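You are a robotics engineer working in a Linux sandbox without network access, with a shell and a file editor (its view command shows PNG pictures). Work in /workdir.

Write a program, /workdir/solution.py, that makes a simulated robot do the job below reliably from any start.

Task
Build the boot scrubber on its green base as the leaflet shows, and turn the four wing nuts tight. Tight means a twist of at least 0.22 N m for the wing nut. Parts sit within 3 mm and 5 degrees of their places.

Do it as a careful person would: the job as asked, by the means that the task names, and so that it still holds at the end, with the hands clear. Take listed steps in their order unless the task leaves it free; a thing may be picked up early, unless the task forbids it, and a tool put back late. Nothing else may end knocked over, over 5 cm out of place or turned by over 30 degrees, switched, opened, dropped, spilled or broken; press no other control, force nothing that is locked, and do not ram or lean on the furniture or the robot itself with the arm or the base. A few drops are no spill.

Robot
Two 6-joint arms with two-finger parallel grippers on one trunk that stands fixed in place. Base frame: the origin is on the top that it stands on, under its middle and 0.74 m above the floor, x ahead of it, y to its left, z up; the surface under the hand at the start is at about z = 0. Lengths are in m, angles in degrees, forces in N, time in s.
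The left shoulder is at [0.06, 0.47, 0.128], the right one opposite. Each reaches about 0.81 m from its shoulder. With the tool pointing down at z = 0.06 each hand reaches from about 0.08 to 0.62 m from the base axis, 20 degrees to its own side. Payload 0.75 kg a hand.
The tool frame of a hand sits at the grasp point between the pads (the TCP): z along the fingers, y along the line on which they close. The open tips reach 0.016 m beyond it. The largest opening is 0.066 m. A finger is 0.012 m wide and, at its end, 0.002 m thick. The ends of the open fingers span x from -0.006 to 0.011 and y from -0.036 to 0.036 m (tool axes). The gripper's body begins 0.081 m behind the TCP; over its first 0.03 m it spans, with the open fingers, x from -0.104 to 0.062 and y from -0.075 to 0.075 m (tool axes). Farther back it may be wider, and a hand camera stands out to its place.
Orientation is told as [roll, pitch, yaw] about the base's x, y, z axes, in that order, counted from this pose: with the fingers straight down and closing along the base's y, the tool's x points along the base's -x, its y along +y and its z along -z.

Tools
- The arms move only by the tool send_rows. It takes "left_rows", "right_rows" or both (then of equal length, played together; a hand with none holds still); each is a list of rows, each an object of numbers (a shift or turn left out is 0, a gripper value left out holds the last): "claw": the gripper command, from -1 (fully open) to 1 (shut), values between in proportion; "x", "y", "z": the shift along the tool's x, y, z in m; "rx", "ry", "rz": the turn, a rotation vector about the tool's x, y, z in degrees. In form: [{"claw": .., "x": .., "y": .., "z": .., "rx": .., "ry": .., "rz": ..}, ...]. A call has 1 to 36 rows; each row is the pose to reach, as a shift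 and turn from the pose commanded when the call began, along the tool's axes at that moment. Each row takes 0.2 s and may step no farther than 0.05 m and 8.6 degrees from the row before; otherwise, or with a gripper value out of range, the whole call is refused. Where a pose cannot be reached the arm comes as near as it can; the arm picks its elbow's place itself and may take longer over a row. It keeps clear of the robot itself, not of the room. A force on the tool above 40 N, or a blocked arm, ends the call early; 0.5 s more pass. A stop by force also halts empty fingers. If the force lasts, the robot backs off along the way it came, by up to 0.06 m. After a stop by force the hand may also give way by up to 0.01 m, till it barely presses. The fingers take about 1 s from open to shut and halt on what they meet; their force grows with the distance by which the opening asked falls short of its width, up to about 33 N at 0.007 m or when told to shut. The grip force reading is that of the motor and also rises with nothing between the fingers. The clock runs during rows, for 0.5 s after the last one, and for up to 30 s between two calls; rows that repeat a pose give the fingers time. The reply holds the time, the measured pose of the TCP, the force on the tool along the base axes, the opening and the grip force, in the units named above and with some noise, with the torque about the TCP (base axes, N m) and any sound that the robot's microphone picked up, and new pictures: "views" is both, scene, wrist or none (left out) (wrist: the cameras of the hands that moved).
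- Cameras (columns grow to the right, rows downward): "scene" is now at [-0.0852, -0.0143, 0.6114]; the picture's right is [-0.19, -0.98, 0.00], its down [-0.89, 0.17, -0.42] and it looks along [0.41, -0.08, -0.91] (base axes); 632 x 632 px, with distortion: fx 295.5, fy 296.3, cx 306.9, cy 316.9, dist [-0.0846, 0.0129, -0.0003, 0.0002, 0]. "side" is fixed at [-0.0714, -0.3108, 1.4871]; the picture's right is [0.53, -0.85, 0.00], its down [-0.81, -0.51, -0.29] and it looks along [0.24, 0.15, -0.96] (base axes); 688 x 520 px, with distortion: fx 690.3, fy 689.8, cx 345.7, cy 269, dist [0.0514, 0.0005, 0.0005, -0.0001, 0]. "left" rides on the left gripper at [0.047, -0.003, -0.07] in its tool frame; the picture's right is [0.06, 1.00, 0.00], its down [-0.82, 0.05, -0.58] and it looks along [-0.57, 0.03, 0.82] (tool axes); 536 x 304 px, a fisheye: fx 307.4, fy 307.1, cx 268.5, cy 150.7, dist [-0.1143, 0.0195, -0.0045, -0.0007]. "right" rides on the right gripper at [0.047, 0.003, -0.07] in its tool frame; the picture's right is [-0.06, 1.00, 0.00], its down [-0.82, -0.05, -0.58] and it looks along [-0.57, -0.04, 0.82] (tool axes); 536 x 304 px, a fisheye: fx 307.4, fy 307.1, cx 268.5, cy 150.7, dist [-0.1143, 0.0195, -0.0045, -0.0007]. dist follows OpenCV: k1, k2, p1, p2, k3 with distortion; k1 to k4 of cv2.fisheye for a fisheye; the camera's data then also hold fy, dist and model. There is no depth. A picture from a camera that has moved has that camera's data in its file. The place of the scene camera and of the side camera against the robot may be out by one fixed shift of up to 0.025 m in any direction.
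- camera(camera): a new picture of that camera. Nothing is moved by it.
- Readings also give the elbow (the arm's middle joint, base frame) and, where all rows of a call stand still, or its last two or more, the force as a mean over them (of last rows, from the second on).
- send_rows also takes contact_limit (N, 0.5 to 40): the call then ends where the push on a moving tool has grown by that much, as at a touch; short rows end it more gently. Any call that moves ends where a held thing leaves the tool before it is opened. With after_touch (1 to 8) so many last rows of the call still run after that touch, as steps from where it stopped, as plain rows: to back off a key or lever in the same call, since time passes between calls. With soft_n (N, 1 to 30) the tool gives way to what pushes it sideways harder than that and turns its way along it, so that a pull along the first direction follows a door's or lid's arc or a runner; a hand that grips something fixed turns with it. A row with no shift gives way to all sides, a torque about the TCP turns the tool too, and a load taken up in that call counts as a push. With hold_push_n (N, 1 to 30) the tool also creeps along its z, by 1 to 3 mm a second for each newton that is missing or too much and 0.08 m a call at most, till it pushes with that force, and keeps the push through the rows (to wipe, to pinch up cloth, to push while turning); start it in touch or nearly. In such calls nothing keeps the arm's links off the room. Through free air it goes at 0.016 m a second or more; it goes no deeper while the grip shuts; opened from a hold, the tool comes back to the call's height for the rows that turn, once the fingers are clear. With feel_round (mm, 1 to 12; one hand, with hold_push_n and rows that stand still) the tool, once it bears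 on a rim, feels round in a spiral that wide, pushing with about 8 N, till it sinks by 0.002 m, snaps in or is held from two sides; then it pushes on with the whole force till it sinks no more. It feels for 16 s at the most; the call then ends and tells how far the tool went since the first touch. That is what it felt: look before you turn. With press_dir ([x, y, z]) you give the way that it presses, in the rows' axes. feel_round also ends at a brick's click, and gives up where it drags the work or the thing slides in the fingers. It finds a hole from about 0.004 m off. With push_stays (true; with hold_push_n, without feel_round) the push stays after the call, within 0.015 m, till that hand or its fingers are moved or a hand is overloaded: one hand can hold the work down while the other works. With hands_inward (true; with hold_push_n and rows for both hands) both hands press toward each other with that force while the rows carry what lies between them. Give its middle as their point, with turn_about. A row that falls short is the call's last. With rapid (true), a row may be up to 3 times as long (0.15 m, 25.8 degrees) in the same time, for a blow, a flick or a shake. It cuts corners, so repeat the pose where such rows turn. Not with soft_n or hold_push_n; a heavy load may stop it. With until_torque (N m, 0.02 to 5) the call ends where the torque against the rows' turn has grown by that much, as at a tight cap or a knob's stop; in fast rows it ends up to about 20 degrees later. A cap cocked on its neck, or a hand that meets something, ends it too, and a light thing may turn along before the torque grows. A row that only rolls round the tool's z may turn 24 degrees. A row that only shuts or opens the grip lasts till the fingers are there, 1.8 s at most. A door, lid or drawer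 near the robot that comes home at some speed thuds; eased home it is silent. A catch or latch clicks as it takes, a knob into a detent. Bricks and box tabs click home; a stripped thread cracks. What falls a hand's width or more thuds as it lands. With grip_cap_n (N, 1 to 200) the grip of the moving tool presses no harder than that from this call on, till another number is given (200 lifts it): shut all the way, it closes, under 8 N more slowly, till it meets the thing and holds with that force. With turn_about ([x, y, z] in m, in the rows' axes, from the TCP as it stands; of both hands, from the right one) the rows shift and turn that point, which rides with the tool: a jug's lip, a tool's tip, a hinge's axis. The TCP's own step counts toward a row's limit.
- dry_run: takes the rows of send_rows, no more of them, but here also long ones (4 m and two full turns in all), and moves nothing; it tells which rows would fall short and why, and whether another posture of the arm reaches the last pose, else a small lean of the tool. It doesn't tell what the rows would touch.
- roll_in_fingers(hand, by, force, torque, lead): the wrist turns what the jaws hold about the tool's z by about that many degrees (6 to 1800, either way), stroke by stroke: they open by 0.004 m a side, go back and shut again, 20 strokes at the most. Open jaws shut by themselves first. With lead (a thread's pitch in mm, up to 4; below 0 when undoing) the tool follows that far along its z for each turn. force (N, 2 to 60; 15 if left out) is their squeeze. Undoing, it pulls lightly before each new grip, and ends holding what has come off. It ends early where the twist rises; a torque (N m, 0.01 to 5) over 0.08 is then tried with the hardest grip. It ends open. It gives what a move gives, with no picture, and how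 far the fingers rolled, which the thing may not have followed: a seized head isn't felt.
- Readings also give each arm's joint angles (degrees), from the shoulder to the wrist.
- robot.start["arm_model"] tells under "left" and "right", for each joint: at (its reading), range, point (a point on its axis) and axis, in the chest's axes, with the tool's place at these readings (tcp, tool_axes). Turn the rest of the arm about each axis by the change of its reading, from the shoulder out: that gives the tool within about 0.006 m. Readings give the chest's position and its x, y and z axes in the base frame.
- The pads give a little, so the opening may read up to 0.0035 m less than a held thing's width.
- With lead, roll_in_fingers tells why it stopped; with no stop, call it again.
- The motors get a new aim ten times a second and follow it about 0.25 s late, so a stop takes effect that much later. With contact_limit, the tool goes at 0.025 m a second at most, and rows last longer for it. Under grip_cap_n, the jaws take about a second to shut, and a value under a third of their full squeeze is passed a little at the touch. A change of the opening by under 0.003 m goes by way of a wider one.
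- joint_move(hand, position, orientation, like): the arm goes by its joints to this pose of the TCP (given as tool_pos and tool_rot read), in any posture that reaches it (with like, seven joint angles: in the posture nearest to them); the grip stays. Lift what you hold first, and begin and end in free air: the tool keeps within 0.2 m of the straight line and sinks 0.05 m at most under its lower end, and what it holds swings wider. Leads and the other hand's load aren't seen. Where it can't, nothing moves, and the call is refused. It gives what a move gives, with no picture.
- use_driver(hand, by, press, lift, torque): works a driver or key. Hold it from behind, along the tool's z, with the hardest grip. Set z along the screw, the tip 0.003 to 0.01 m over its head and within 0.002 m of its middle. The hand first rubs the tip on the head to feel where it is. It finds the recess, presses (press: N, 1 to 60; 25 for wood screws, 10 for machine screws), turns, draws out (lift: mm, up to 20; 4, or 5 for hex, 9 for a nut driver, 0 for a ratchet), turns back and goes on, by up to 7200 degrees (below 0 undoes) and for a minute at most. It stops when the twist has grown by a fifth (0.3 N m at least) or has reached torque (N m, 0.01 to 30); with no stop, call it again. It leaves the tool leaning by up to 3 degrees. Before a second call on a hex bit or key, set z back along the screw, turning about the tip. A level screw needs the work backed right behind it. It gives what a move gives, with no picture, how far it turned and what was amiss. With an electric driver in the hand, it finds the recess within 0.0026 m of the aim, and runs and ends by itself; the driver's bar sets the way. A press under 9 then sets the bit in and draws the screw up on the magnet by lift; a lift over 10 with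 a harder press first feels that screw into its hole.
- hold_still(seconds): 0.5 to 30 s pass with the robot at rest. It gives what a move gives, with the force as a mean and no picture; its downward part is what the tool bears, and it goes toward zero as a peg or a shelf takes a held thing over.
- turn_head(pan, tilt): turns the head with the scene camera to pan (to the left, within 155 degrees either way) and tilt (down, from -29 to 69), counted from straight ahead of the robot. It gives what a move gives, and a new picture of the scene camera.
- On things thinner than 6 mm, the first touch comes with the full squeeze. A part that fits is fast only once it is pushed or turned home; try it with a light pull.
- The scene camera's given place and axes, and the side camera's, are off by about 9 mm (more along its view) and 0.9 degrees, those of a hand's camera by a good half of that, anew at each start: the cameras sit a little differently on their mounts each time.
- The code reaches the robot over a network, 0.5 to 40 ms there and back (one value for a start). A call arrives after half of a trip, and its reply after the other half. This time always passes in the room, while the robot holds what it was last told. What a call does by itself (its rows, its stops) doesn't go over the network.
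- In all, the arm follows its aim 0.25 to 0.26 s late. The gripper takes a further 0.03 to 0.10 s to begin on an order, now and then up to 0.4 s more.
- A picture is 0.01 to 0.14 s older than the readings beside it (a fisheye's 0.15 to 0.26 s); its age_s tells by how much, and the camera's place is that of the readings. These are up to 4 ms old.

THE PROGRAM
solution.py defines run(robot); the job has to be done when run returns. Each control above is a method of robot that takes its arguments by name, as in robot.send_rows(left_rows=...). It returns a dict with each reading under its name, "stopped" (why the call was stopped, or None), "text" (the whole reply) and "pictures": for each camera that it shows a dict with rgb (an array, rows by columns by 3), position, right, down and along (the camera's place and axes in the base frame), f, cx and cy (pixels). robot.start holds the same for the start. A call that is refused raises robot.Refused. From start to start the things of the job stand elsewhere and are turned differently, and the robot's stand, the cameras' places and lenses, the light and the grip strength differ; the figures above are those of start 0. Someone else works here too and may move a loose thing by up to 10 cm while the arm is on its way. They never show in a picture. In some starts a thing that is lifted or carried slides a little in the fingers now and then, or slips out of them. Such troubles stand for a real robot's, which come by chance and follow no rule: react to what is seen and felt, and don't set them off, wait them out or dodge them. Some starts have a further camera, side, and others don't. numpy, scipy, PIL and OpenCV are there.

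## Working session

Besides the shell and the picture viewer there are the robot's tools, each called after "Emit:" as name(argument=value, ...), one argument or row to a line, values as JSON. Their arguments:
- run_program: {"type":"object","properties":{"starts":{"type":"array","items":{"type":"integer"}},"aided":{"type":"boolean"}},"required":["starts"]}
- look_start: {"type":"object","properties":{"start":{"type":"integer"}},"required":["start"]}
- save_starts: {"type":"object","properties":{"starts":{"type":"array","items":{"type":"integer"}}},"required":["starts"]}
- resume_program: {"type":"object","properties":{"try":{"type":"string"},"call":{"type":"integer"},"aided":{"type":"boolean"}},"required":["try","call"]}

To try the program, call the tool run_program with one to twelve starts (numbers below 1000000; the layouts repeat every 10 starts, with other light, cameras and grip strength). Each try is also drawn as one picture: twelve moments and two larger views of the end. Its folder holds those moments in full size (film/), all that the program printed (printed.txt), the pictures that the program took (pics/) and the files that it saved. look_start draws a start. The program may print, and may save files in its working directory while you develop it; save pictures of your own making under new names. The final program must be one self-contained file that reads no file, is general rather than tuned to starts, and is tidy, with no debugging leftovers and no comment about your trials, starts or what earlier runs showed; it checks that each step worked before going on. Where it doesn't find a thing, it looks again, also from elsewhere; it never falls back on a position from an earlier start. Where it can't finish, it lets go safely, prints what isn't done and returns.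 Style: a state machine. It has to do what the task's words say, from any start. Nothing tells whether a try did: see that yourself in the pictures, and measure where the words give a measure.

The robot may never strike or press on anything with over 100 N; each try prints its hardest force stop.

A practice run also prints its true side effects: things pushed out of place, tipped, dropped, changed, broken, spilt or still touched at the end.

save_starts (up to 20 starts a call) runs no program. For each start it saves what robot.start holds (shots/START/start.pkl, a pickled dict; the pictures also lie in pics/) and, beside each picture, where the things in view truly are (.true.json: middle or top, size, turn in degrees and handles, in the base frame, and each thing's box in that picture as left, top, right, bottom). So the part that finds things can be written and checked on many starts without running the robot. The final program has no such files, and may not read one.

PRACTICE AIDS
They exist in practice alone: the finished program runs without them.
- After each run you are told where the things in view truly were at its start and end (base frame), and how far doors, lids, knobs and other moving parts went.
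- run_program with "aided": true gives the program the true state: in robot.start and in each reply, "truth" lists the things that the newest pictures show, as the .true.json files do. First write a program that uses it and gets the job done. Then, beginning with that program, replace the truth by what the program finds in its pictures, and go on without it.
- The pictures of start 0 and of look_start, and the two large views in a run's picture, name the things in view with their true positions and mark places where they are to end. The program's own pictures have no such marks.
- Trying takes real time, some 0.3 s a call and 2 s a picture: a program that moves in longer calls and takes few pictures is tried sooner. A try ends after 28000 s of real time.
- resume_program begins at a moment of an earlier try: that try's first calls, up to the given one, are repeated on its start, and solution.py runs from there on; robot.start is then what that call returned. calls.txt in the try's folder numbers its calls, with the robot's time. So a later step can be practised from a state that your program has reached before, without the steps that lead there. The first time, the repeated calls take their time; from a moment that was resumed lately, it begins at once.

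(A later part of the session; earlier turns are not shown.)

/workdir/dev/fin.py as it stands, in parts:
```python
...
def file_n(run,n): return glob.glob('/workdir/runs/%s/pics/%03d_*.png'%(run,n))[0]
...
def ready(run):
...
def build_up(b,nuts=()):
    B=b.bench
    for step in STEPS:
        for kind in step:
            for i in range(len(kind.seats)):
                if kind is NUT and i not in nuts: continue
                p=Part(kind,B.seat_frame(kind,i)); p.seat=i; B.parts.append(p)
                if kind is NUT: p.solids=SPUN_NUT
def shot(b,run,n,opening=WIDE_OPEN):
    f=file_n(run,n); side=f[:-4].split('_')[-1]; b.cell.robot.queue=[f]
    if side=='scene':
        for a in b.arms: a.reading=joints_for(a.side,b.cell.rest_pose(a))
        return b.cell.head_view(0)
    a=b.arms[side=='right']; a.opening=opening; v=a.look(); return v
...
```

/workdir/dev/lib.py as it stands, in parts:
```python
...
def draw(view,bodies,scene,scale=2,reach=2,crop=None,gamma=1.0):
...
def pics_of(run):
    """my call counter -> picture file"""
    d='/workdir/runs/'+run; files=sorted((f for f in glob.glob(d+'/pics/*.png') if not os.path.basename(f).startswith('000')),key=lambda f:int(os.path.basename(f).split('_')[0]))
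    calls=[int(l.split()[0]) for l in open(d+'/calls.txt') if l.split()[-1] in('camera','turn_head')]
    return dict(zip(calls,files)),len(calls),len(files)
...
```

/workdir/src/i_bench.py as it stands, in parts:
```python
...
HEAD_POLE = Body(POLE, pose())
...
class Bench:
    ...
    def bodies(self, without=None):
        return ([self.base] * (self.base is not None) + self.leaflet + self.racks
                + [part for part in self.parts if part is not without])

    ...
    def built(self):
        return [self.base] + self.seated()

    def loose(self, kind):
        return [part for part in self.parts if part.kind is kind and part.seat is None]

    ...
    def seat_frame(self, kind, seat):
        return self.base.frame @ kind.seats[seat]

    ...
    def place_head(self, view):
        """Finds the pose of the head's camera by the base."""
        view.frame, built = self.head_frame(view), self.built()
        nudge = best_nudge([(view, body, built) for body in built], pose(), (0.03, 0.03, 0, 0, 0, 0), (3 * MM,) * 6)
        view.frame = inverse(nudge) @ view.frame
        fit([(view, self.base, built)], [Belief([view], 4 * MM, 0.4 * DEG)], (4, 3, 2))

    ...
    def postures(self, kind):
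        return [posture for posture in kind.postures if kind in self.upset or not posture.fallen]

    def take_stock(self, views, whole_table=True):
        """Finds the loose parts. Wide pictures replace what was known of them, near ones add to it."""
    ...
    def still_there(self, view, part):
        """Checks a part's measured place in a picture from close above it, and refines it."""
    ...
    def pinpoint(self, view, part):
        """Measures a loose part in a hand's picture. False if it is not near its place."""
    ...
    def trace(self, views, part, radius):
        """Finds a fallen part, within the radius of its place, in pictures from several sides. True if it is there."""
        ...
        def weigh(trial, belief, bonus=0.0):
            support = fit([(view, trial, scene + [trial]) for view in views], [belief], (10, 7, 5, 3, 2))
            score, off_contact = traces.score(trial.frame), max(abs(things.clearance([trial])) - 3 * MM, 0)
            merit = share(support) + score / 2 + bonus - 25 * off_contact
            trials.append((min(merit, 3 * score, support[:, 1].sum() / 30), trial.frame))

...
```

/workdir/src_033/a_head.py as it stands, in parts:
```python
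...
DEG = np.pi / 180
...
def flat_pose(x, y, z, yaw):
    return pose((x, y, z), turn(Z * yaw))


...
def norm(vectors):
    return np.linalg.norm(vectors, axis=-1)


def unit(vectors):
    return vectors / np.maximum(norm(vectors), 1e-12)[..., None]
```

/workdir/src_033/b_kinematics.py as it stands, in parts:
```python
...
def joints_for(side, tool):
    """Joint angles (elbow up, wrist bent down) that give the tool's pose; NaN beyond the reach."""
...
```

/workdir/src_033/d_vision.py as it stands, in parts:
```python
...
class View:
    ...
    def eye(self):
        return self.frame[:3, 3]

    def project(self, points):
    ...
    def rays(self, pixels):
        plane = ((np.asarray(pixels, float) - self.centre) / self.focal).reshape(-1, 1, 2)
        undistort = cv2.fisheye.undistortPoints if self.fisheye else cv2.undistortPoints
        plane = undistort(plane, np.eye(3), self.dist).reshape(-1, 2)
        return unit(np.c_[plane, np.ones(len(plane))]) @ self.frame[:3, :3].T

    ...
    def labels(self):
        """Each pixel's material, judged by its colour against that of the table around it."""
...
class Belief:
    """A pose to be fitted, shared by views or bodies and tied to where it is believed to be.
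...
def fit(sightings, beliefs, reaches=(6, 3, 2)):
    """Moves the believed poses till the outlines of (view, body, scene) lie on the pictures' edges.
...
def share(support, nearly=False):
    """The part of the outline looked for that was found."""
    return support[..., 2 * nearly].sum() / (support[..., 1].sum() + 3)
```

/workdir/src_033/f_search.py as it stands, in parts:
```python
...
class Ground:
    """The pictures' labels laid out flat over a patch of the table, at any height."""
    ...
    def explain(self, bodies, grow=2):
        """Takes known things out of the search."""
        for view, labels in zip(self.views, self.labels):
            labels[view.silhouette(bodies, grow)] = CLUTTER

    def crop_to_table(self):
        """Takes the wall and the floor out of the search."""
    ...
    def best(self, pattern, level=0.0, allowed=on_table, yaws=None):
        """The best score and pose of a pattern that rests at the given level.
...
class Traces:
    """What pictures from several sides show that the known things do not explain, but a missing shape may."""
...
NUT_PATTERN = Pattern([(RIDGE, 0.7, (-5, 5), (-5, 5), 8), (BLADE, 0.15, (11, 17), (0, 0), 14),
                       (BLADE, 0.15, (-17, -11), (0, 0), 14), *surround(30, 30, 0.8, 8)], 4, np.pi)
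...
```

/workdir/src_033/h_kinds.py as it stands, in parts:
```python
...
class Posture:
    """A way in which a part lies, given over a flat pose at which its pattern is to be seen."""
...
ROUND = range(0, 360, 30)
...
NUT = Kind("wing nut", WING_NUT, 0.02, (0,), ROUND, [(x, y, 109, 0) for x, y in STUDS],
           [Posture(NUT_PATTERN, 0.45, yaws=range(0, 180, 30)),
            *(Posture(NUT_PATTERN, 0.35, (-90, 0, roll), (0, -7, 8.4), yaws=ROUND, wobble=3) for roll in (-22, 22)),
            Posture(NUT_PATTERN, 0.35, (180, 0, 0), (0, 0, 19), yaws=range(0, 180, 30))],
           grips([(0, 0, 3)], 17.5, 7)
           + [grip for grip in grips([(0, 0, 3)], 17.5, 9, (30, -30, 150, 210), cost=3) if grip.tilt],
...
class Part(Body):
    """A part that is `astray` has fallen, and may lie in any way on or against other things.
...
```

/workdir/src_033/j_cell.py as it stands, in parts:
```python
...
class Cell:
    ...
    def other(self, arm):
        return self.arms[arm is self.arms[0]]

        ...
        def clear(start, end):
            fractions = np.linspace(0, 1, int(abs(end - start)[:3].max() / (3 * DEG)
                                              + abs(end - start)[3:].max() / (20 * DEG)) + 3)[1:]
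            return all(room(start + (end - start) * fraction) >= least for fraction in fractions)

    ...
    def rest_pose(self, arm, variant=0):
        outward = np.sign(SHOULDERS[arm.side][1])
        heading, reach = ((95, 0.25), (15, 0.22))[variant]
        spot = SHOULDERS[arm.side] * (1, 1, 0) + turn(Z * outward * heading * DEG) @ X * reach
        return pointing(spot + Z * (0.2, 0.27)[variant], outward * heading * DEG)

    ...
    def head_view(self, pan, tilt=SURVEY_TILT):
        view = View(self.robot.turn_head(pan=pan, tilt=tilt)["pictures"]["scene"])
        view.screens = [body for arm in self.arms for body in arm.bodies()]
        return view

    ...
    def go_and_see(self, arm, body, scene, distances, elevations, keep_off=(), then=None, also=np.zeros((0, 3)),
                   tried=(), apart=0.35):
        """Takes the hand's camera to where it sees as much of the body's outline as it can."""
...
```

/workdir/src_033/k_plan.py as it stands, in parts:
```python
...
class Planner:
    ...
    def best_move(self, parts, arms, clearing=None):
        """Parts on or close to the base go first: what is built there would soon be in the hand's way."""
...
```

```bash
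cd /workdir/dev; cat > t92.py <<'E'
from fin import *
run='033_start102'; b=ready(run); B=b.bench; build_up(b,(0,1,2)); B.upset.add(NUT)
if len(sys.argv)>1: NUT.postures.append(Posture(NUT_PATTERN,0.35,(-134,0,0),(0,-5,14.4),yaws=ROUND,wobble=3))
def hit(v,px):
    r=v.rays(np.array([px]))[0]; return v.eye+r*(0.008-v.eye[2])/r[2]
ims=[]
for n1,n2,px in ((1390,1393,(254,128)),(1407,1409,(268,158)),(1420,1422,None),(1437,1440,None),(1450,1452,None),(1466,1468,None),(1480,1483,None),(1496,1498,None),(1508,1511,None)):
    v1=shot(b,run,n1); v2=shot(b,run,n2,0.025)
    if px: c=hit(v1,px)
    p=Part(NUT,flat_pose(*c[:2],0,0)); B.parts.append(p); t=time.time()
    ok=B.pinpoint(v1,p); f=p.frame
    s1=fit([(v1,p,B.bodies())],[Belief([p],1e-5,1e-5)],(2,))
    i1=draw(v1,[p],B.bodies(),3); q=v1.project(p.frame[None,:3,3])[0]; i1=np.pad(i1,((150,150),(150,150),(0,0)))[int(q[1]*3):int(q[1]*3)+300,int(q[0]*3):int(q[0]*3)+300]
    st=B.still_there(v2,p); s2=fit([(v2,p,B.bodies())],[Belief([p],1e-5,1e-5)],(2,))
    i2=draw(v2,[p],B.bodies(),3); q=v2.project(p.frame[None,:3,3])[0]; i2=np.pad(i2,((150,150),(150,150),(0,0)))[int(q[1]*3):int(q[1]*3)+300,int(q[0]*3):int(q[0]*3)+300]
    print(n1,ok,f[:3,3],'up',f[2,:3],'axis',f[:3,2],'%.2f'%share(s1),st,'%.2f'%share(s2),'%.1fs'%(time.time()-t)); ims.append(np.vstack([i1,i2])); B.parts.remove(p)
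cv2.imwrite('/workdir/v/%s.jpg'%'ab'[len(sys.argv)>1],np.hstack(ims[:6]))
E
(python3 t92.py > /tmp/o1 2>&1 &  python3 t92.py 1 > /tmp/o2 2>&1; wait); cat /tmp/o1 /tmp/o2; python3 -c "
import cv2,numpy as np
cv2.imwrite('/workdir/v/a.jpg',np.vstack([cv2.imread('/workdir/v/%s.jpg'%c) for c in 'ab']))"
```

```text
1390 True [0.111 0.088 0.008] up [ 0.375 -0.927  0.01 ] axis [-0.802  0.598  0.01 ] 0.65 True 0.45 3.0s
1407 True [0.206 0.19  0.008] up [ 0.375 -0.927 -0.012] axis [-0.21  -0.978 -0.012] 0.40 False 0.05 3.0s
1420 True [0.214 0.181 0.008] up [ 0.375 -0.927 -0.005] axis [-0.889  0.457 -0.005] 0.43 False 0.02 2.8s
1437 True [0.206 0.18  0.008] up [ 0.375 -0.927  0.   ] axis [-0.234  0.972  0.   ] 0.57 False 0.29 2.4s
1450 True [0.208 0.177 0.009] up [ 0.375 -0.927 -0.029] axis [-0.417  0.909 -0.029] 0.40 False 0.14 2.9s
1466 True [0.199 0.183 0.   ] up [ 0. -0.  1.] axis [-0.  0.  1.] 0.41 False 0.10 3.0s
1480 True [0.208 0.179 0.008] up [ 0.375 -0.927 -0.003] axis [-0.488  0.873 -0.003] 0.42 False 0.09 3.0s
1496 False [0.204 0.183 0.   ] up [0. 0. 1.] axis [0. 0. 1.] 0.10 False 0.10 2.9s
1508 True [0.198 0.179 0.008] up [ 0.374 -0.927 -0.012] axis [ 0.816  0.578 -0.012] 0.44 False 0.07 2.9s
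1390 True [0.111 0.088 0.008] up [ 0.375 -0.927  0.01 ] axis [-0.802  0.598  0.01 ] 0.65 True 0.45 4.2s
1407 True [0.198 0.182 0.014] up [ 0.    -0.728 -0.686] axis [ 0.667  0.291 -0.686] 0.55 True 0.47 3.8s
1420 True [0.198 0.183 0.014] up [ 0.001 -0.737 -0.676] axis [ 0.69   0.257 -0.676] 0.57 True 0.49 3.8s
1437 True [0.199 0.183 0.014] up [-0.    -0.727 -0.687] axis [ 0.653  0.319 -0.687] 0.79 True 0.62 3.0s
1450 True [0.198 0.183 0.014] up [ 0.001 -0.735 -0.678] axis [ 0.686  0.265 -0.678] 0.54 True 0.35 3.7s
1466 True [0.198 0.182 0.014] up [-0.    -0.728 -0.685] axis [ 0.667  0.293 -0.685] 0.60 True 0.43 3.9s
1480 True [0.198 0.183 0.014] up [-0.    -0.741 -0.671] axis [ 0.69   0.271 -0.671] 0.59 True 0.66 3.8s
1496 True [0.198 0.182 0.014] up [ 0.001 -0.749 -0.662] axis [ 0.698  0.273 -0.662] 0.45 True 0.55 3.8s
1508 True [0.198 0.182 0.014] up [-0.    -0.763 -0.647] axis [ 0.705  0.291 -0.647] 0.62 True 0.47 3.9s
```

View /workdir/v/a.jpg

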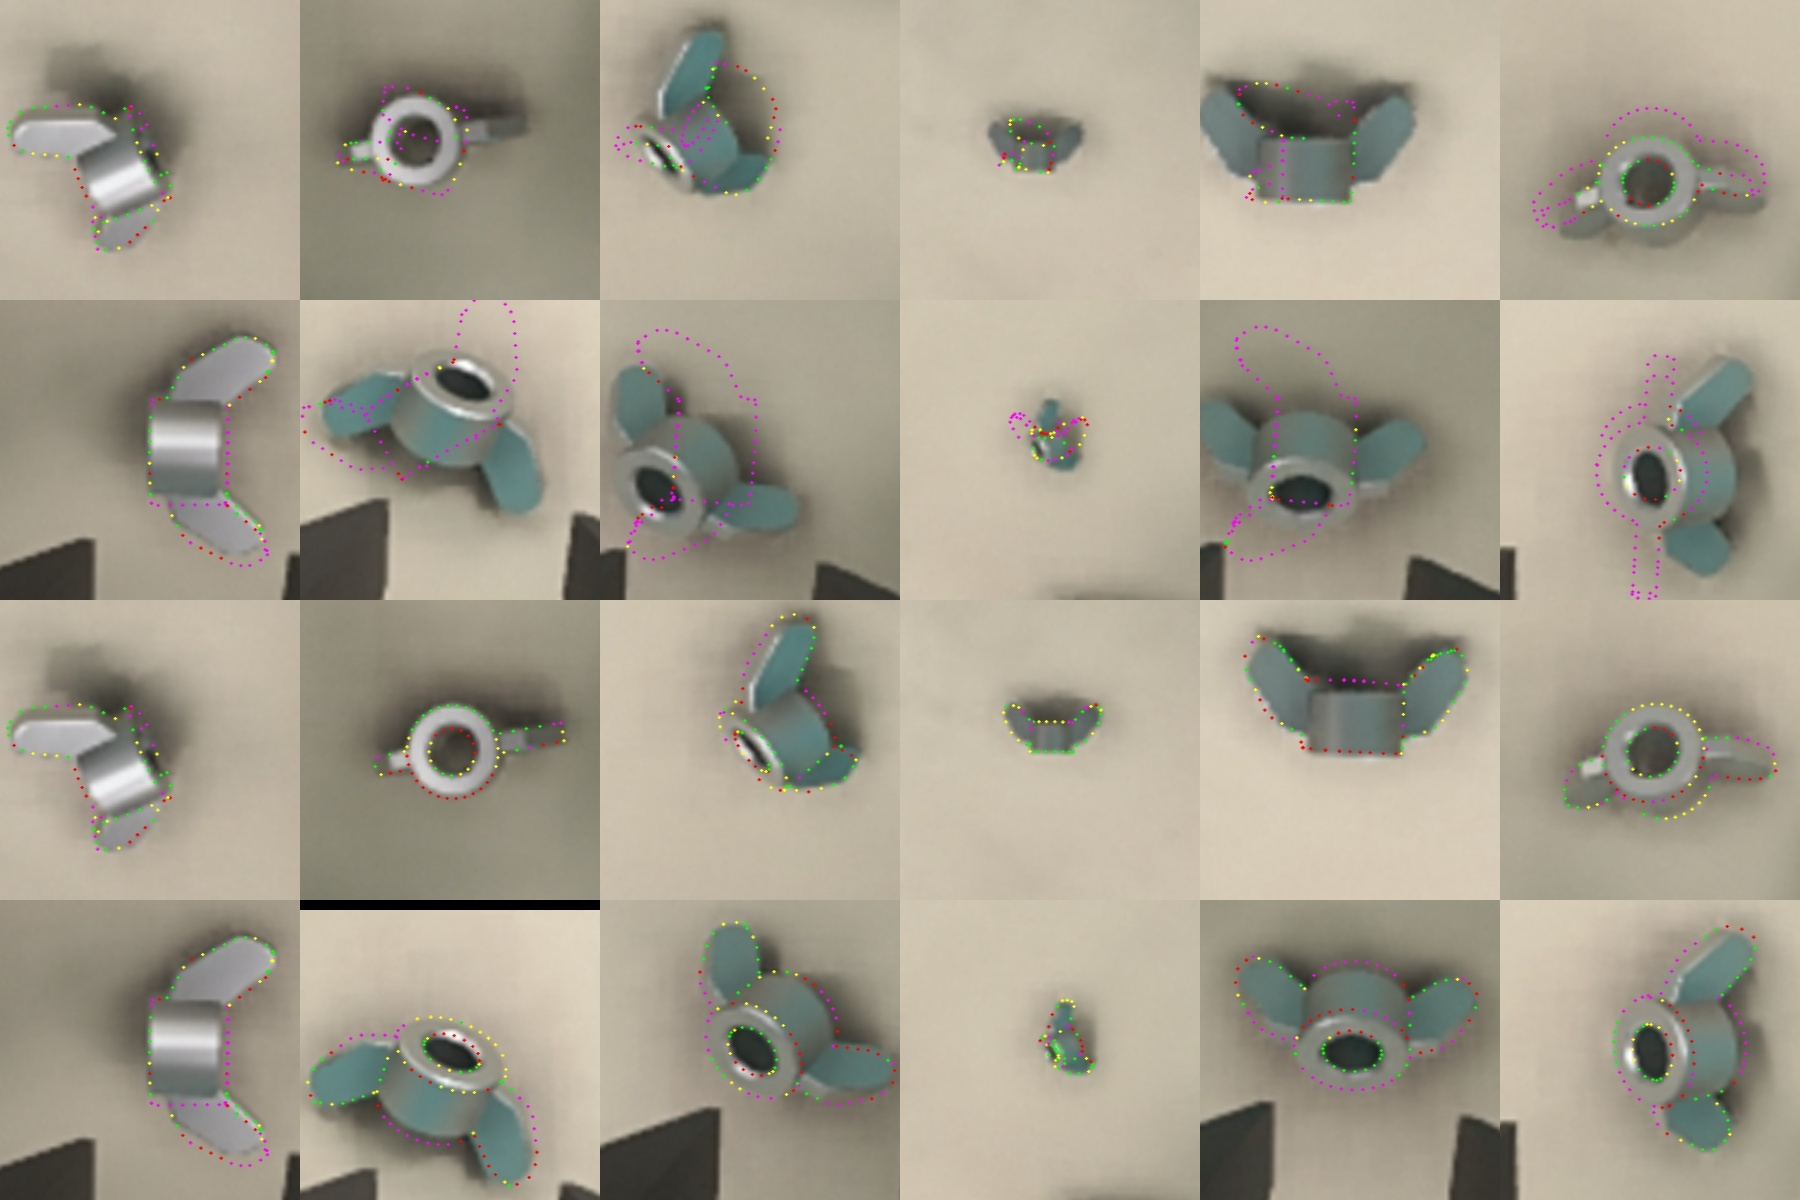

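```bash
cd /workdir/dev; cat > t93.py <<'E'
from fin import *
run='033_start96'; b=ready(run); B=b.bench; build_up(b,(0,1,2))
ims=[]
for ns in ((66,),(1143,),(1148,),(1142,)):
    f=file_n(run,ns[0]); ims.append(cv2.imread(f))
cv2.imwrite('/workdir/v/a.jpg',np.vstack([np.hstack(ims[:2]),np.hstack(ims[2:])]))
E
python3 t93.py; grep -n "def on_table" -A4 ../src/*.py; python3 - <<'E'
import json
for c in ('scene','side'):
    try:
        d=json.load(open('/workdir/shots/96/pics/000_%s.true.json'%c))
        print(c,[ (x.get('name'),x.get('middle')) for x in (d if isinstance(d,list) else d.get('things',d)) if 'nut' in str(x.get('name'))])
    except Exception as e: print(c,e)
E
```

```text
../src/d_vision.py:97:def on_table(points):
../src/d_vision.py-98-    return (points[..., 0] > 0.03) & (points[..., 0] < 0.72) & (abs(points[..., 1]) < 0.74)
../src/d_vision.py-99-
../src/d_vision.py-100-
../src/d_vision.py-101-def commonest(tints):
scene [('wing nut', None), ('wing nut', None)]
side [('wing nut', None), ('wing nut', None)]
```

View /workdir/v/a.jpg

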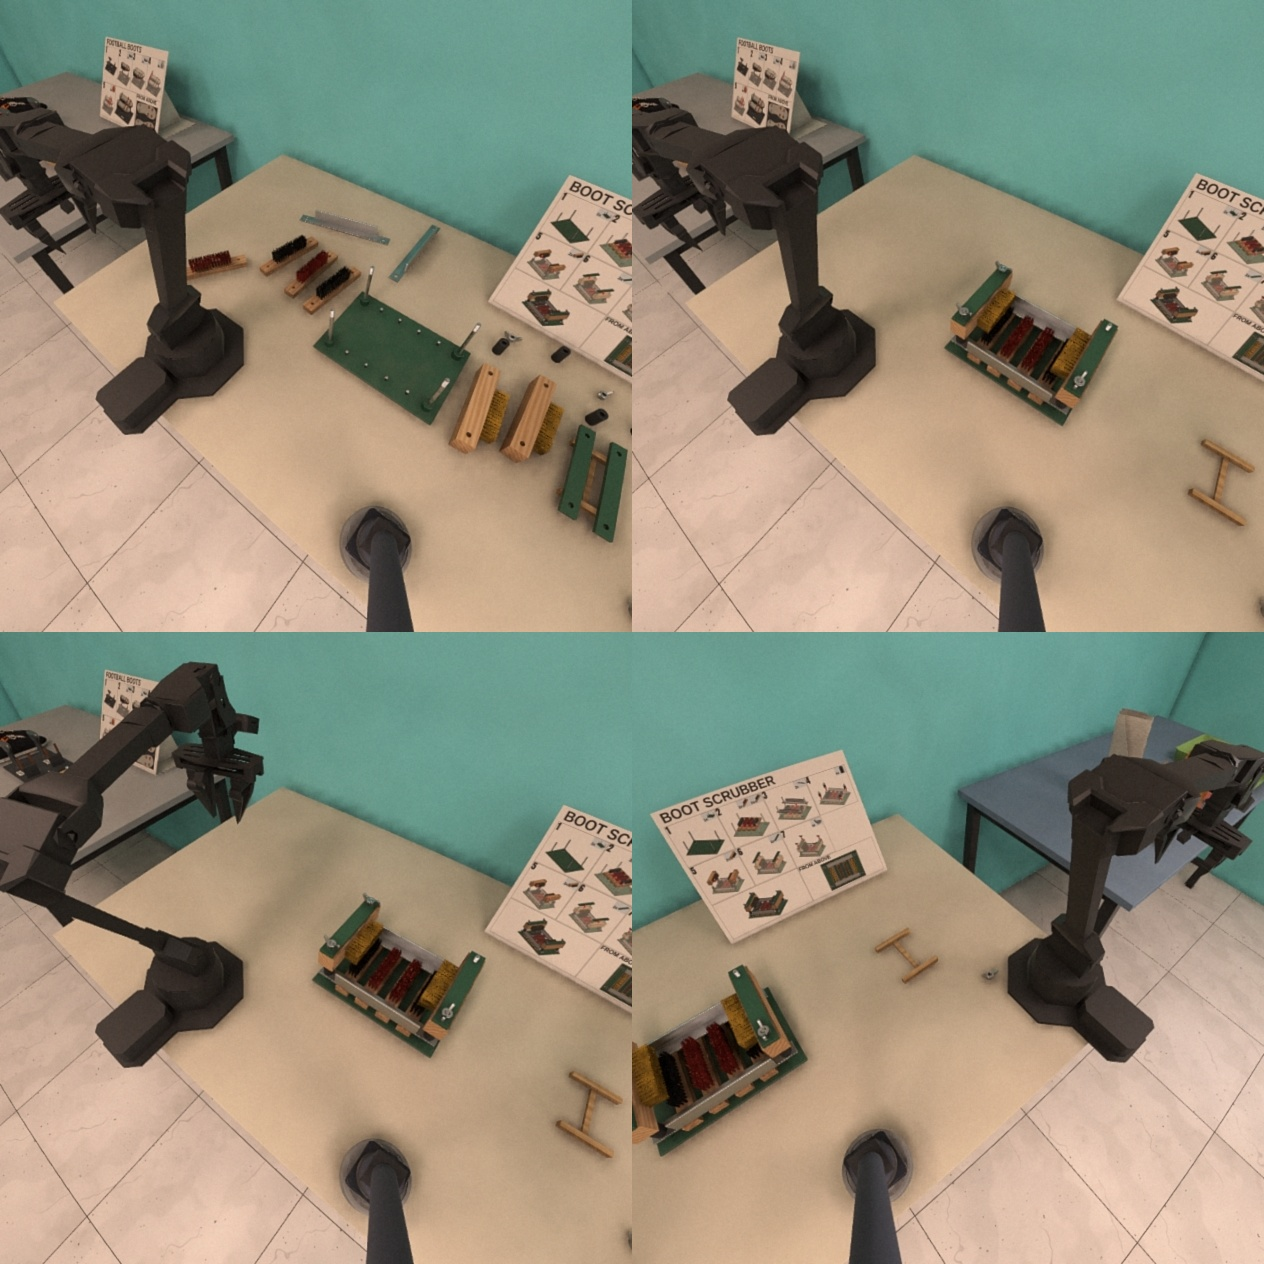

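```bash
cd /workdir/dev; cat > t94.py <<'E'
from fin import *
ims=[]
for run,ns,nuts,spot,variant in (('033_start96',(1141,1142,1143),(0,1,2),(0.17,-0.38),0),('033_start96',(1146,1147,1148),(0,1,2),(0.17,-0.38),1),('033_start102',(1148,1149,1150),(),(0.13,0.03),0)):
    b=ready(run); B=b.bench; build_up(b,nuts); V=[]
    for n in ns:
        b.cell.robot.queue=[file_n(run,n)]
        for a in b.arms: a.reading=joints_for(a.side,b.cell.rest_pose(a,variant))-a.offsets
        v=b.cell.head_view(0); B.place_head(v); V.append(v)
    B.take_stock(V); print(run,[p.frame[:3,3] for p in B.loose(NUT)])
    g=Ground(V); s,f=g.best(NUT_PATTERN,0,lambda c:norm(c-spot)<0.05); print(' raw',s,f is not None and f[:3,3])
    g.explain(B.leaflet+[HEAD_POLE],4); s,f=g.best(NUT_PATTERN,0,lambda c:norm(c-spot)<0.05); print(' pole',s,f is not None and f[:3,3])
    g.crop_to_table(); s,f=g.best(NUT_PATTERN,0,lambda c:norm(c-spot)<0.05); print(' crop',s,f is not None and f[:3,3])
    g.explain(B.built()); s,f=g.best(NUT_PATTERN,0,lambda c:norm(c-spot)<0.05); print(' built',s,f is not None and f[:3,3])
    k=int(np.argmax([unit(np.r_[spot,0]-v.eye)@v.frame[:3,2] for v in V])); v=V[k]; x,y=v.project(np.array([[*spot,0.0]]))[0].astype(int)
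    ims.append(np.hstack([cv2.resize(im[y-30:y+30,x-40:x+40],None,fx=6,fy=6,interpolation=0) for im in (v.rgb[...,::-1].astype(np.uint8),PAL[v.labels],PAL[g.labels[k]])]))
cv2.imwrite('/workdir/v/a.jpg',np.vstack(ims))
E
python3 t94.py; sed -n 100,150p ../src/d_vision.py; grep -n "def arm_bodies" -B14 -A14 ../src/e_parts.py
```

```text
033_start96 [array([ 0.151, -0.368,  0.   ])]
 raw 0.52888894 [ 0.151 -0.368  0.   ]
 pole 0.52888894 [ 0.151 -0.368  0.   ]
 crop 0.52888894 [ 0.151 -0.368  0.   ]
 built 0.52888894 [ 0.151 -0.368  0.   ]
033_start96 [array([ 0.151, -0.368,  0.   ])]
 raw 0.6066667 [ 0.151 -0.368  0.   ]
 pole 0.6066667 [ 0.151 -0.368  0.   ]
 crop 0.6066667 [ 0.151 -0.368  0.   ]
 built 0.6066667 [ 0.151 -0.368  0.   ]
033_start102 [array([ 0.515, -0.092,  0.   ]), array([ 0.715, -0.144,  0.   ])]
 raw 0.25666666 [0.147 0.004 0.   ]
 pole 0.25666666 [0.147 0.004 0.   ]
 crop 0.25666666 [0.147 0.004 0.   ]
 built 0.25666666 [0.147 0.004 0.   ]

def commonest(tints):
    """The middle of the densest cluster of hues."""
    counts, *bins = np.histogram2d(tints[:, 1], tints[:, 2], 50, ((-0.15, 0.35),) * 2)
    peak = np.unravel_index(ndimage.gaussian_filter(counts, 1.5).argmax(), counts.shape)
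    distance = norm(tints[:, 1:] - (bins[0][peak[0]], bins[1][peak[1]]))
    return np.median(tints[distance <= distance.min() + 0.03], 0)


class Edges:
    """Points on a body's visible outline, with the colour step expected across each."""

    def __init__(self, view, body, scene, spacing=4.0, clearance=3.0):
        self.view, self.body = view, body
        ends, inner, material = body.outline(view.eye)
        ends_seen = view.project(carry(body.frame, ends))
        length = np.minimum(norm(ends_seen[:, 1] - ends_seen[:, 0]), 600) / spacing
        count = np.maximum(np.round(length), 1).astype(int)
        edge = np.repeat(np.arange(len(ends)), count)
        along = (np.arange(len(edge)) - np.repeat(np.cumsum(count) - count, count) + 0.5) / count[edge]
        run = ends[edge, 1] - ends[edge, 0]
        points = ends[edge, 0] + run * along[:, None]
        pixels = view.project(carry(body.frame, points))
        tangent = unit(view.project(carry(body.frame, points + unit(run) * 1e-4)) - pixels)
        inward = view.project(carry(body.frame, points + unit(inner[edge] - points) * 1e-4)) - pixels
        normal = tangent[:, ::-1] * (1, -1)
        normal *= -np.sign((normal * inward).sum(1))[:, None]
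        self.points, self.pixels, self.normal = points, pixels, normal
        self.weight, self.inside = np.minimum(length / count, 1)[edge], material[edge]
        self.outside = np.full(len(edge), TABLE)
        self.whole = self.weight.sum()
        self.keep(view.shows(pixels) & (self.weight > 0.02))
        if len(self.points):
            self.drop_hidden(list(scene) + view.screens, clearance)

    def keep(self, chosen):
        for name in ("points", "pixels", "normal", "weight", "inside", "outside"):
            setattr(self, name, getattr(self, name)[chosen])

    def drop_hidden(self, scene, clearance):
        view = self.view
        distance = norm(carry(self.body.frame, self.points) - view.eye)
        offsets = np.array([-clearance, -0.3, 1.5, clearance])[:, None, None]
        rays = view.rays(self.pixels + offsets * self.normal)
        depth, material = (a.reshape(4, -1) for a in cast(scene, view.eye, rays))
        covered = (depth < distance - 4 * MM) & (material != self.inside)
        self.outside = material[2]
        self.keep(~covered.any(0) & (material[1] == self.inside) & (depth[1] > distance - 12 * MM)
                  & (material[2] != self.inside) & (material[2:] != CLUTTER).all(0))

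    def response(self, pixels):
47-    return Solid(np.array([(x, side * y, z) for z, xs, ys in sections for x in xs for y in ys]) * MM,
48-                 material, material != CLUTTER)
49-
50-
51-FINGER_TIP = [(16, (-1.4, 8.6), (0, 1.6)), (-25, (-16.3, 16.7), (4.1, 19.5))]
52-FINGER_ROOT = [(-25, (-17, 17.5), (4, 20)), (-58, (-28, 28), (2, 28)), (-81, (-22, 22), (0, 40))]
53-FINGER_TIPS = {side: [finger(side, FINGER_TIP, BLACK)] for side in SIGNS}
54-FINGERS = {side: [finger(side, FINGER_TIP, CLUTTER), finger(side, FINGER_ROOT, CLUTTER)] for side in SIGNS}
55-
56-
57-def finger_bodies(tool, opening, shapes=FINGERS):
58-    return [Body(shapes[side], tool @ pose(side * opening / 2 * Y)) for side in SIGNS]
59-
60-
61:def arm_bodies(side, joints, opening):
62-    *links, tool = link_poses(side, joints)
63-    return [Body(ARM_FOOT, pose(SHOULDERS[side])), *map(Body, ARM_LINKS, links), Body(PALM, tool),
64-            *finger_bodies(tool, opening)]
65-
66-
```

View /workdir/v/a.jpg

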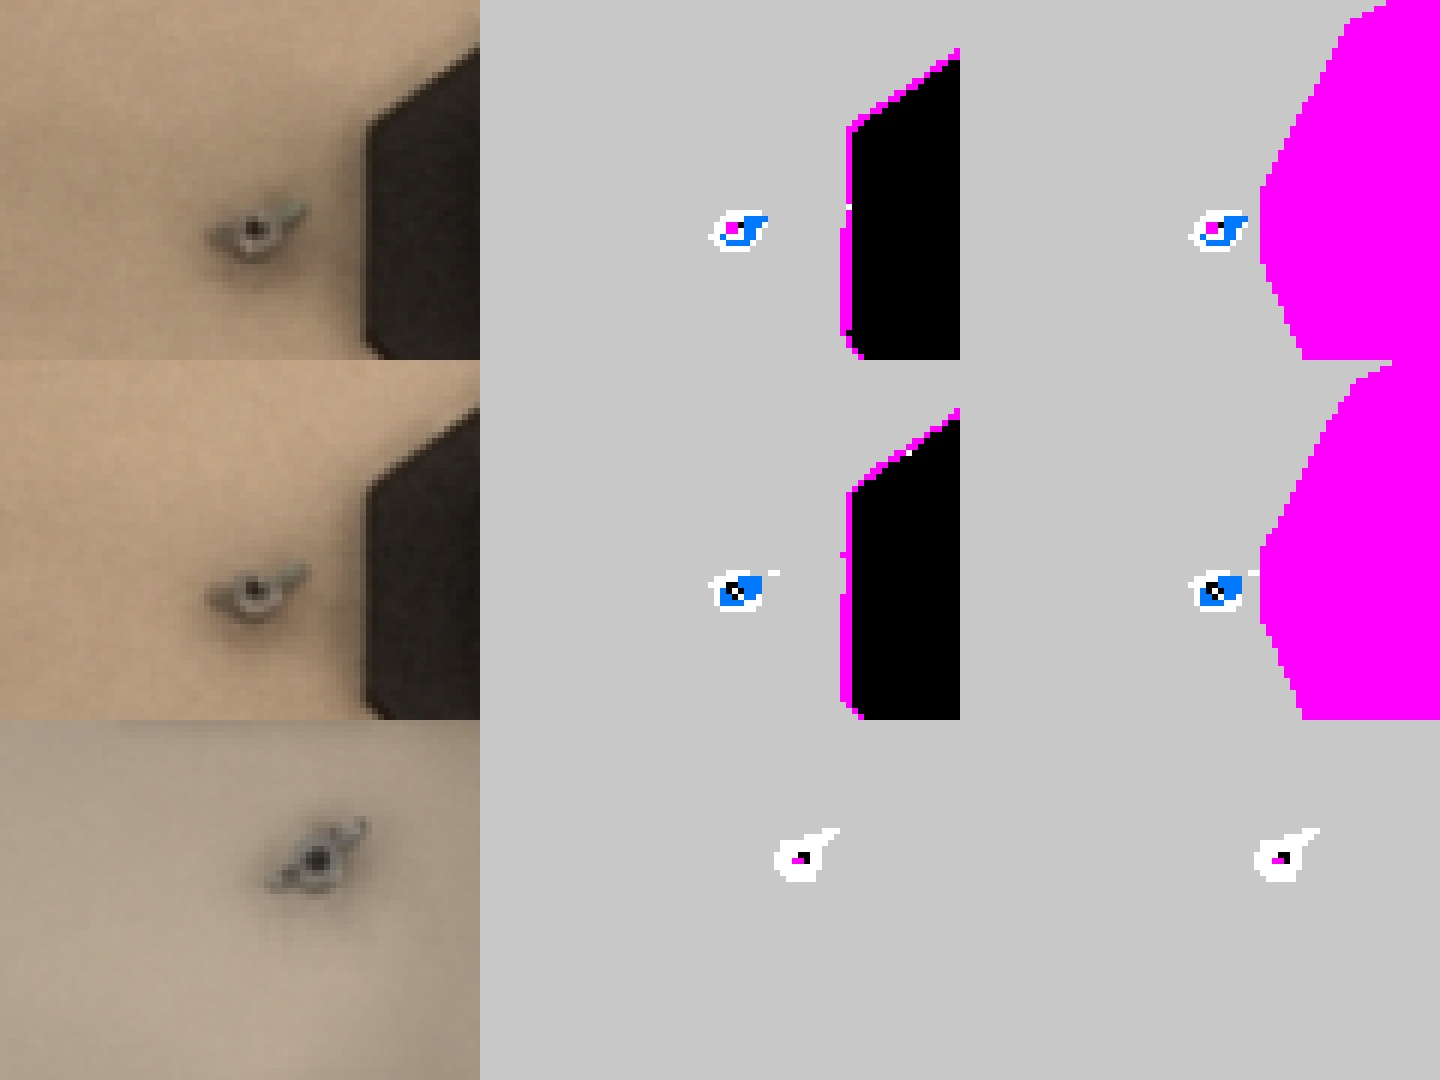

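```bash
cd /workdir/dev; cat > t95.py <<'E'
from fin import *
run='033_start96'; b=ready(run); B=b.bench; build_up(b,(0,1,2)); C=b.cell
print([ (i,B.seat_frame(NUT,i)[:3,3]) for i in range(4)])
for yaw in range(0,180,30):
    p=Part(NUT,flat_pose(0.151,-0.368,0,yaw*DEG)); B.parts.append(p)
    for a in b.arms: a.reading=joints_for(a.side,C.rest_pose(a))-a.offsets; a.swing=lambda *a,**k: None
    m=b.planner.best_move([p],b.arms)
    if m:
        out=[]
        for arm in b.arms:
            out.append(C.go_and_see(arm,p,B.bodies(),(0.16,0.2,0.25,0.32),(48,62,76),C.other(arm).bodies(),p.frame@m.grip.tool if arm is m.arm else None))
        print(yaw,m.arm.side,m.seat,m.grip.tilt/DEG,m.pull,out)
    else: print(yaw,None)
    B.parts.remove(p)
E
python3 t95.py > /tmp/o1 2>&1 & 
cat > t96.py <<'E'
from fin import *
import re
src=open('/workdir/src/i_bench.py').read()
def spy(B):
    orig=Traces.score
def go(run,ns,spot,nuts):
    b=ready(run); B=b.bench; build_up(b,nuts); B.upset.add(NUT); V=[]
    for n in ns:
        for a in b.arms: a.reading=joints_for(a.side,b.cell.rest_pose(a))-a.offsets
        v=shot(b,run,n); arm=b.arms['right' in file_n(run,n)]; v.screens+=b.cell.other(arm).bodies()+arm.bodies()[:1]; V.append(v)
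    if spot is None:
        v=V[0]; r=v.rays(np.array([[268.,110]]))[0]; spot=(v.eye-r*v.eye[2]/r[2])[:2]
    p=Part(NUT,flat_pose(*spot,0,0)); p.astray=True; B.parts.append(p); LOG.clear()
    ok=B.trace(V,p,0.17); print(run,ns,'at',np.array(spot),ok,p.frame[:3,3],'up',p.frame[2,:3]); print('    ',max(LOG,key=lambda l:l[0]))
    B.parts.remove(p)
    for v in V:
        B.take_stock([v],whole_table=False); print('     stock',[q.frame[:2,3] for q in B.loose(NUT)]); B.parts=[q for q in B.parts if q.seat is not None]
LOG=[]
exec(src.replace("            trials.append((min(merit, 3 * score","            LOG.append(np.r_[min(merit, 3 * score, support[:, 1].sum() / 30),merit,3*score,support[:,1].sum(),share(support),trial.frame[:3,3]])\n            trials.append((min(merit, 3 * score"))
go('033_start102',(1135,1137,1143,1145),(0.14,0.0),(0,2))
go('033_start96',(1151,1153,1157),(0.316,0.15),(0,1,2))
go('033_start96',(1172,1175),None,(0,1,2))
go('033_start96',(1183,1185,1188),None,(0,1,2))
go('033_start96',(1195,1197),None,(0,1,2))
go('033_start96',(1211,1213),None,(0,1,2))
E
python3 t96.py; wait; cat /tmp/o1
```

```text
033_start102 (1135, 1137, 1143, 1145) at [0.14 0.  ] False [0.14 0.   0.  ] up [0. 0. 1.]
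[(0, array([0.248, 0.038, 0.112])), (1, array([0.248, 0.262, 0.112])), (2, array([0.384, 0.038, 0.112])), (3, array([0.384, 0.262, 0.112]))]
0 right None 26.0 None [False, True]
30 right None 26.0 None [False, True]
60 right None 26.0 None [False, True]
90 right None 26.0 None [False, True]
120 right None 45.0 None [False, True]
150 right None 26.0 None [False, True]
Traceback (most recent call last):
  File "/workdir/dev/t96.py", line 20, in <module>
    go('033_start102',(1135,1137,1143,1145),(0.14,0.0),(0,2))
    ~~^^^^^^^^^^^^^^^^^^^^^^^^^^^^^^^^^^^^^^^^^^^^^^^^^^^^^^^
  File "/workdir/dev/t96.py", line 14, in go
    ok=B.trace(V,p,0.17); print(run,ns,'at',np.array(spot),ok,p.frame[:3,3],'up',p.frame[2,:3]); print('    ',max(LOG,key=lambda l:l[0]))
                                                                                                              ~~~^^^^^^^^^^^^^^^^^^^^^^^
ValueError: max() iterable argument is empty
```

```bash
cd /workdir/dev; sed -i 's/^LOG=\[\]/import lib; LOG=lib.LOG=[]/; s/3 \* score"))$/3 * score"),lib.__dict__)/; s/(0,1,2)/(0,1,3)/' t96.py; python3 t96.py; python3 - <<'E'
from fin import *
P=pics_of('033_start96')[0]; L=open('/workdir/runs/033_start96/calls.txt').read().split('\n')
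c0=[c for c,f in P.items() if '/1128_' in f][0]
print(' | '.join(L[c-1]+(' '+os.path.basename(P[c]) if c in P else '') for c in range(c0,c0+32)))
E
```

```text
033_start102 (1135, 1137, 1143, 1145) at [0.14 0.  ] False [0.14 0.   0.  ] up [0. 0. 1.]
     [ -0.289  -0.289   1.79  101.548   0.087  -0.052   0.093   0.11 ]
     stock [array([0.139, 0.004])]
     stock [array([0.143, 0.008])]
     stock [array([0.143, 0.008])]
     stock [array([0.139, 0.008])]
033_start96 (1151, 1153, 1157) at [0.316 0.15 ] False [0.316 0.15  0.   ] up [0. 0. 1.]
     [ 0.44   0.44   0.681 49.986  0.327  0.235  0.151  0.051]
     stock [array([0.675, 0.032]), array([0.635, 0.036])]
     stock [array([0.679, 0.032]), array([0.719, 0.032])]
     stock []
033_start96 (1172, 1175) at [ 0.205 -0.415] True [ 0.268 -0.585  0.008] up [ 0.375 -0.927 -0.002]
     [ 0.73   0.73   2.777 44.068  0.147  0.268 -0.585  0.008]
     stock [array([ 0.159, -0.364])]
     stock [array([ 0.155, -0.364])]
033_start96 (1183, 1185, 1188) at [ 0.225 -0.45 ] False [ 0.225 -0.45   0.   ] up [0. 0. 1.]
     [  0.632   0.632   2.084 110.603   0.165   0.316  -0.59    0.009]
     stock [array([ 0.155, -0.364])]
     stock [array([ 0.155, -0.364])]
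     stock [array([ 0.391, -0.612])]
033_start96 (1195, 1197) at [ 0.28  -0.554] True [ 0.227 -0.715  0.008] up [-0.374 -0.927  0.002]
     [ 0.742  0.742  2.722 53.053  0.168  0.227 -0.715  0.008]
     stock []
     stock []
033_start96 (1211, 1213) at [ 0.186 -0.764] False [ 0.186 -0.764  0.   ] up [0. 0. 1.]
     [ 0.617  0.617  3.466 37.41   0.     0.369 -0.925  0.019]
     stock []
     stock []
1069 2449.6 s camera 1128_left.png | 1070 2449.7 s camera 1129_right.png | 1071 2457.9 s send_rows | 1072 2461.4 s send_rows | 1073 2462.2 s joint_move | 1074 2469.9 s send_rows | 1075 2477.7 s send_rows | 1076 2478.8 s send_rows | 1077 2479.8 s turn_head 1136_scene.png | 1078 2488.7 s send_rows | 1079 2489.5 s joint_move | 1080 2497.2 s send_rows | 1081 2497.9 s send_rows | 1082 2499.0 s turn_head 1141_scene.png | 1083 2501.8 s turn_head 1142_scene.png | 1084 2503.7 s turn_head 1143_scene.png | 1085 2508.7 s send_rows | 1086 2513.2 s send_rows | 1087 2514.7 s turn_head 1146_scene.png | 1088 2517.4 s turn_head 1147_scene.png | 1089 2519.3 s turn_head 1148_scene.png | 1090 2524.4 s send_rows | 1091 2531.6 s send_rows | 1092 2531.6 s camera 1151_left.png | 1093 2536.0 s send_rows | 1094 2536.0 s camera 1153_left.png | 1095 2543.4 s send_rows | 1096 2551.2 s send_rows | 1097 2554.5 s send_rows | 1098 2554.5 s camera 1157_right.png | 1099 2567.3 s send_rows | 1100 2568.2 s send_rows
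```

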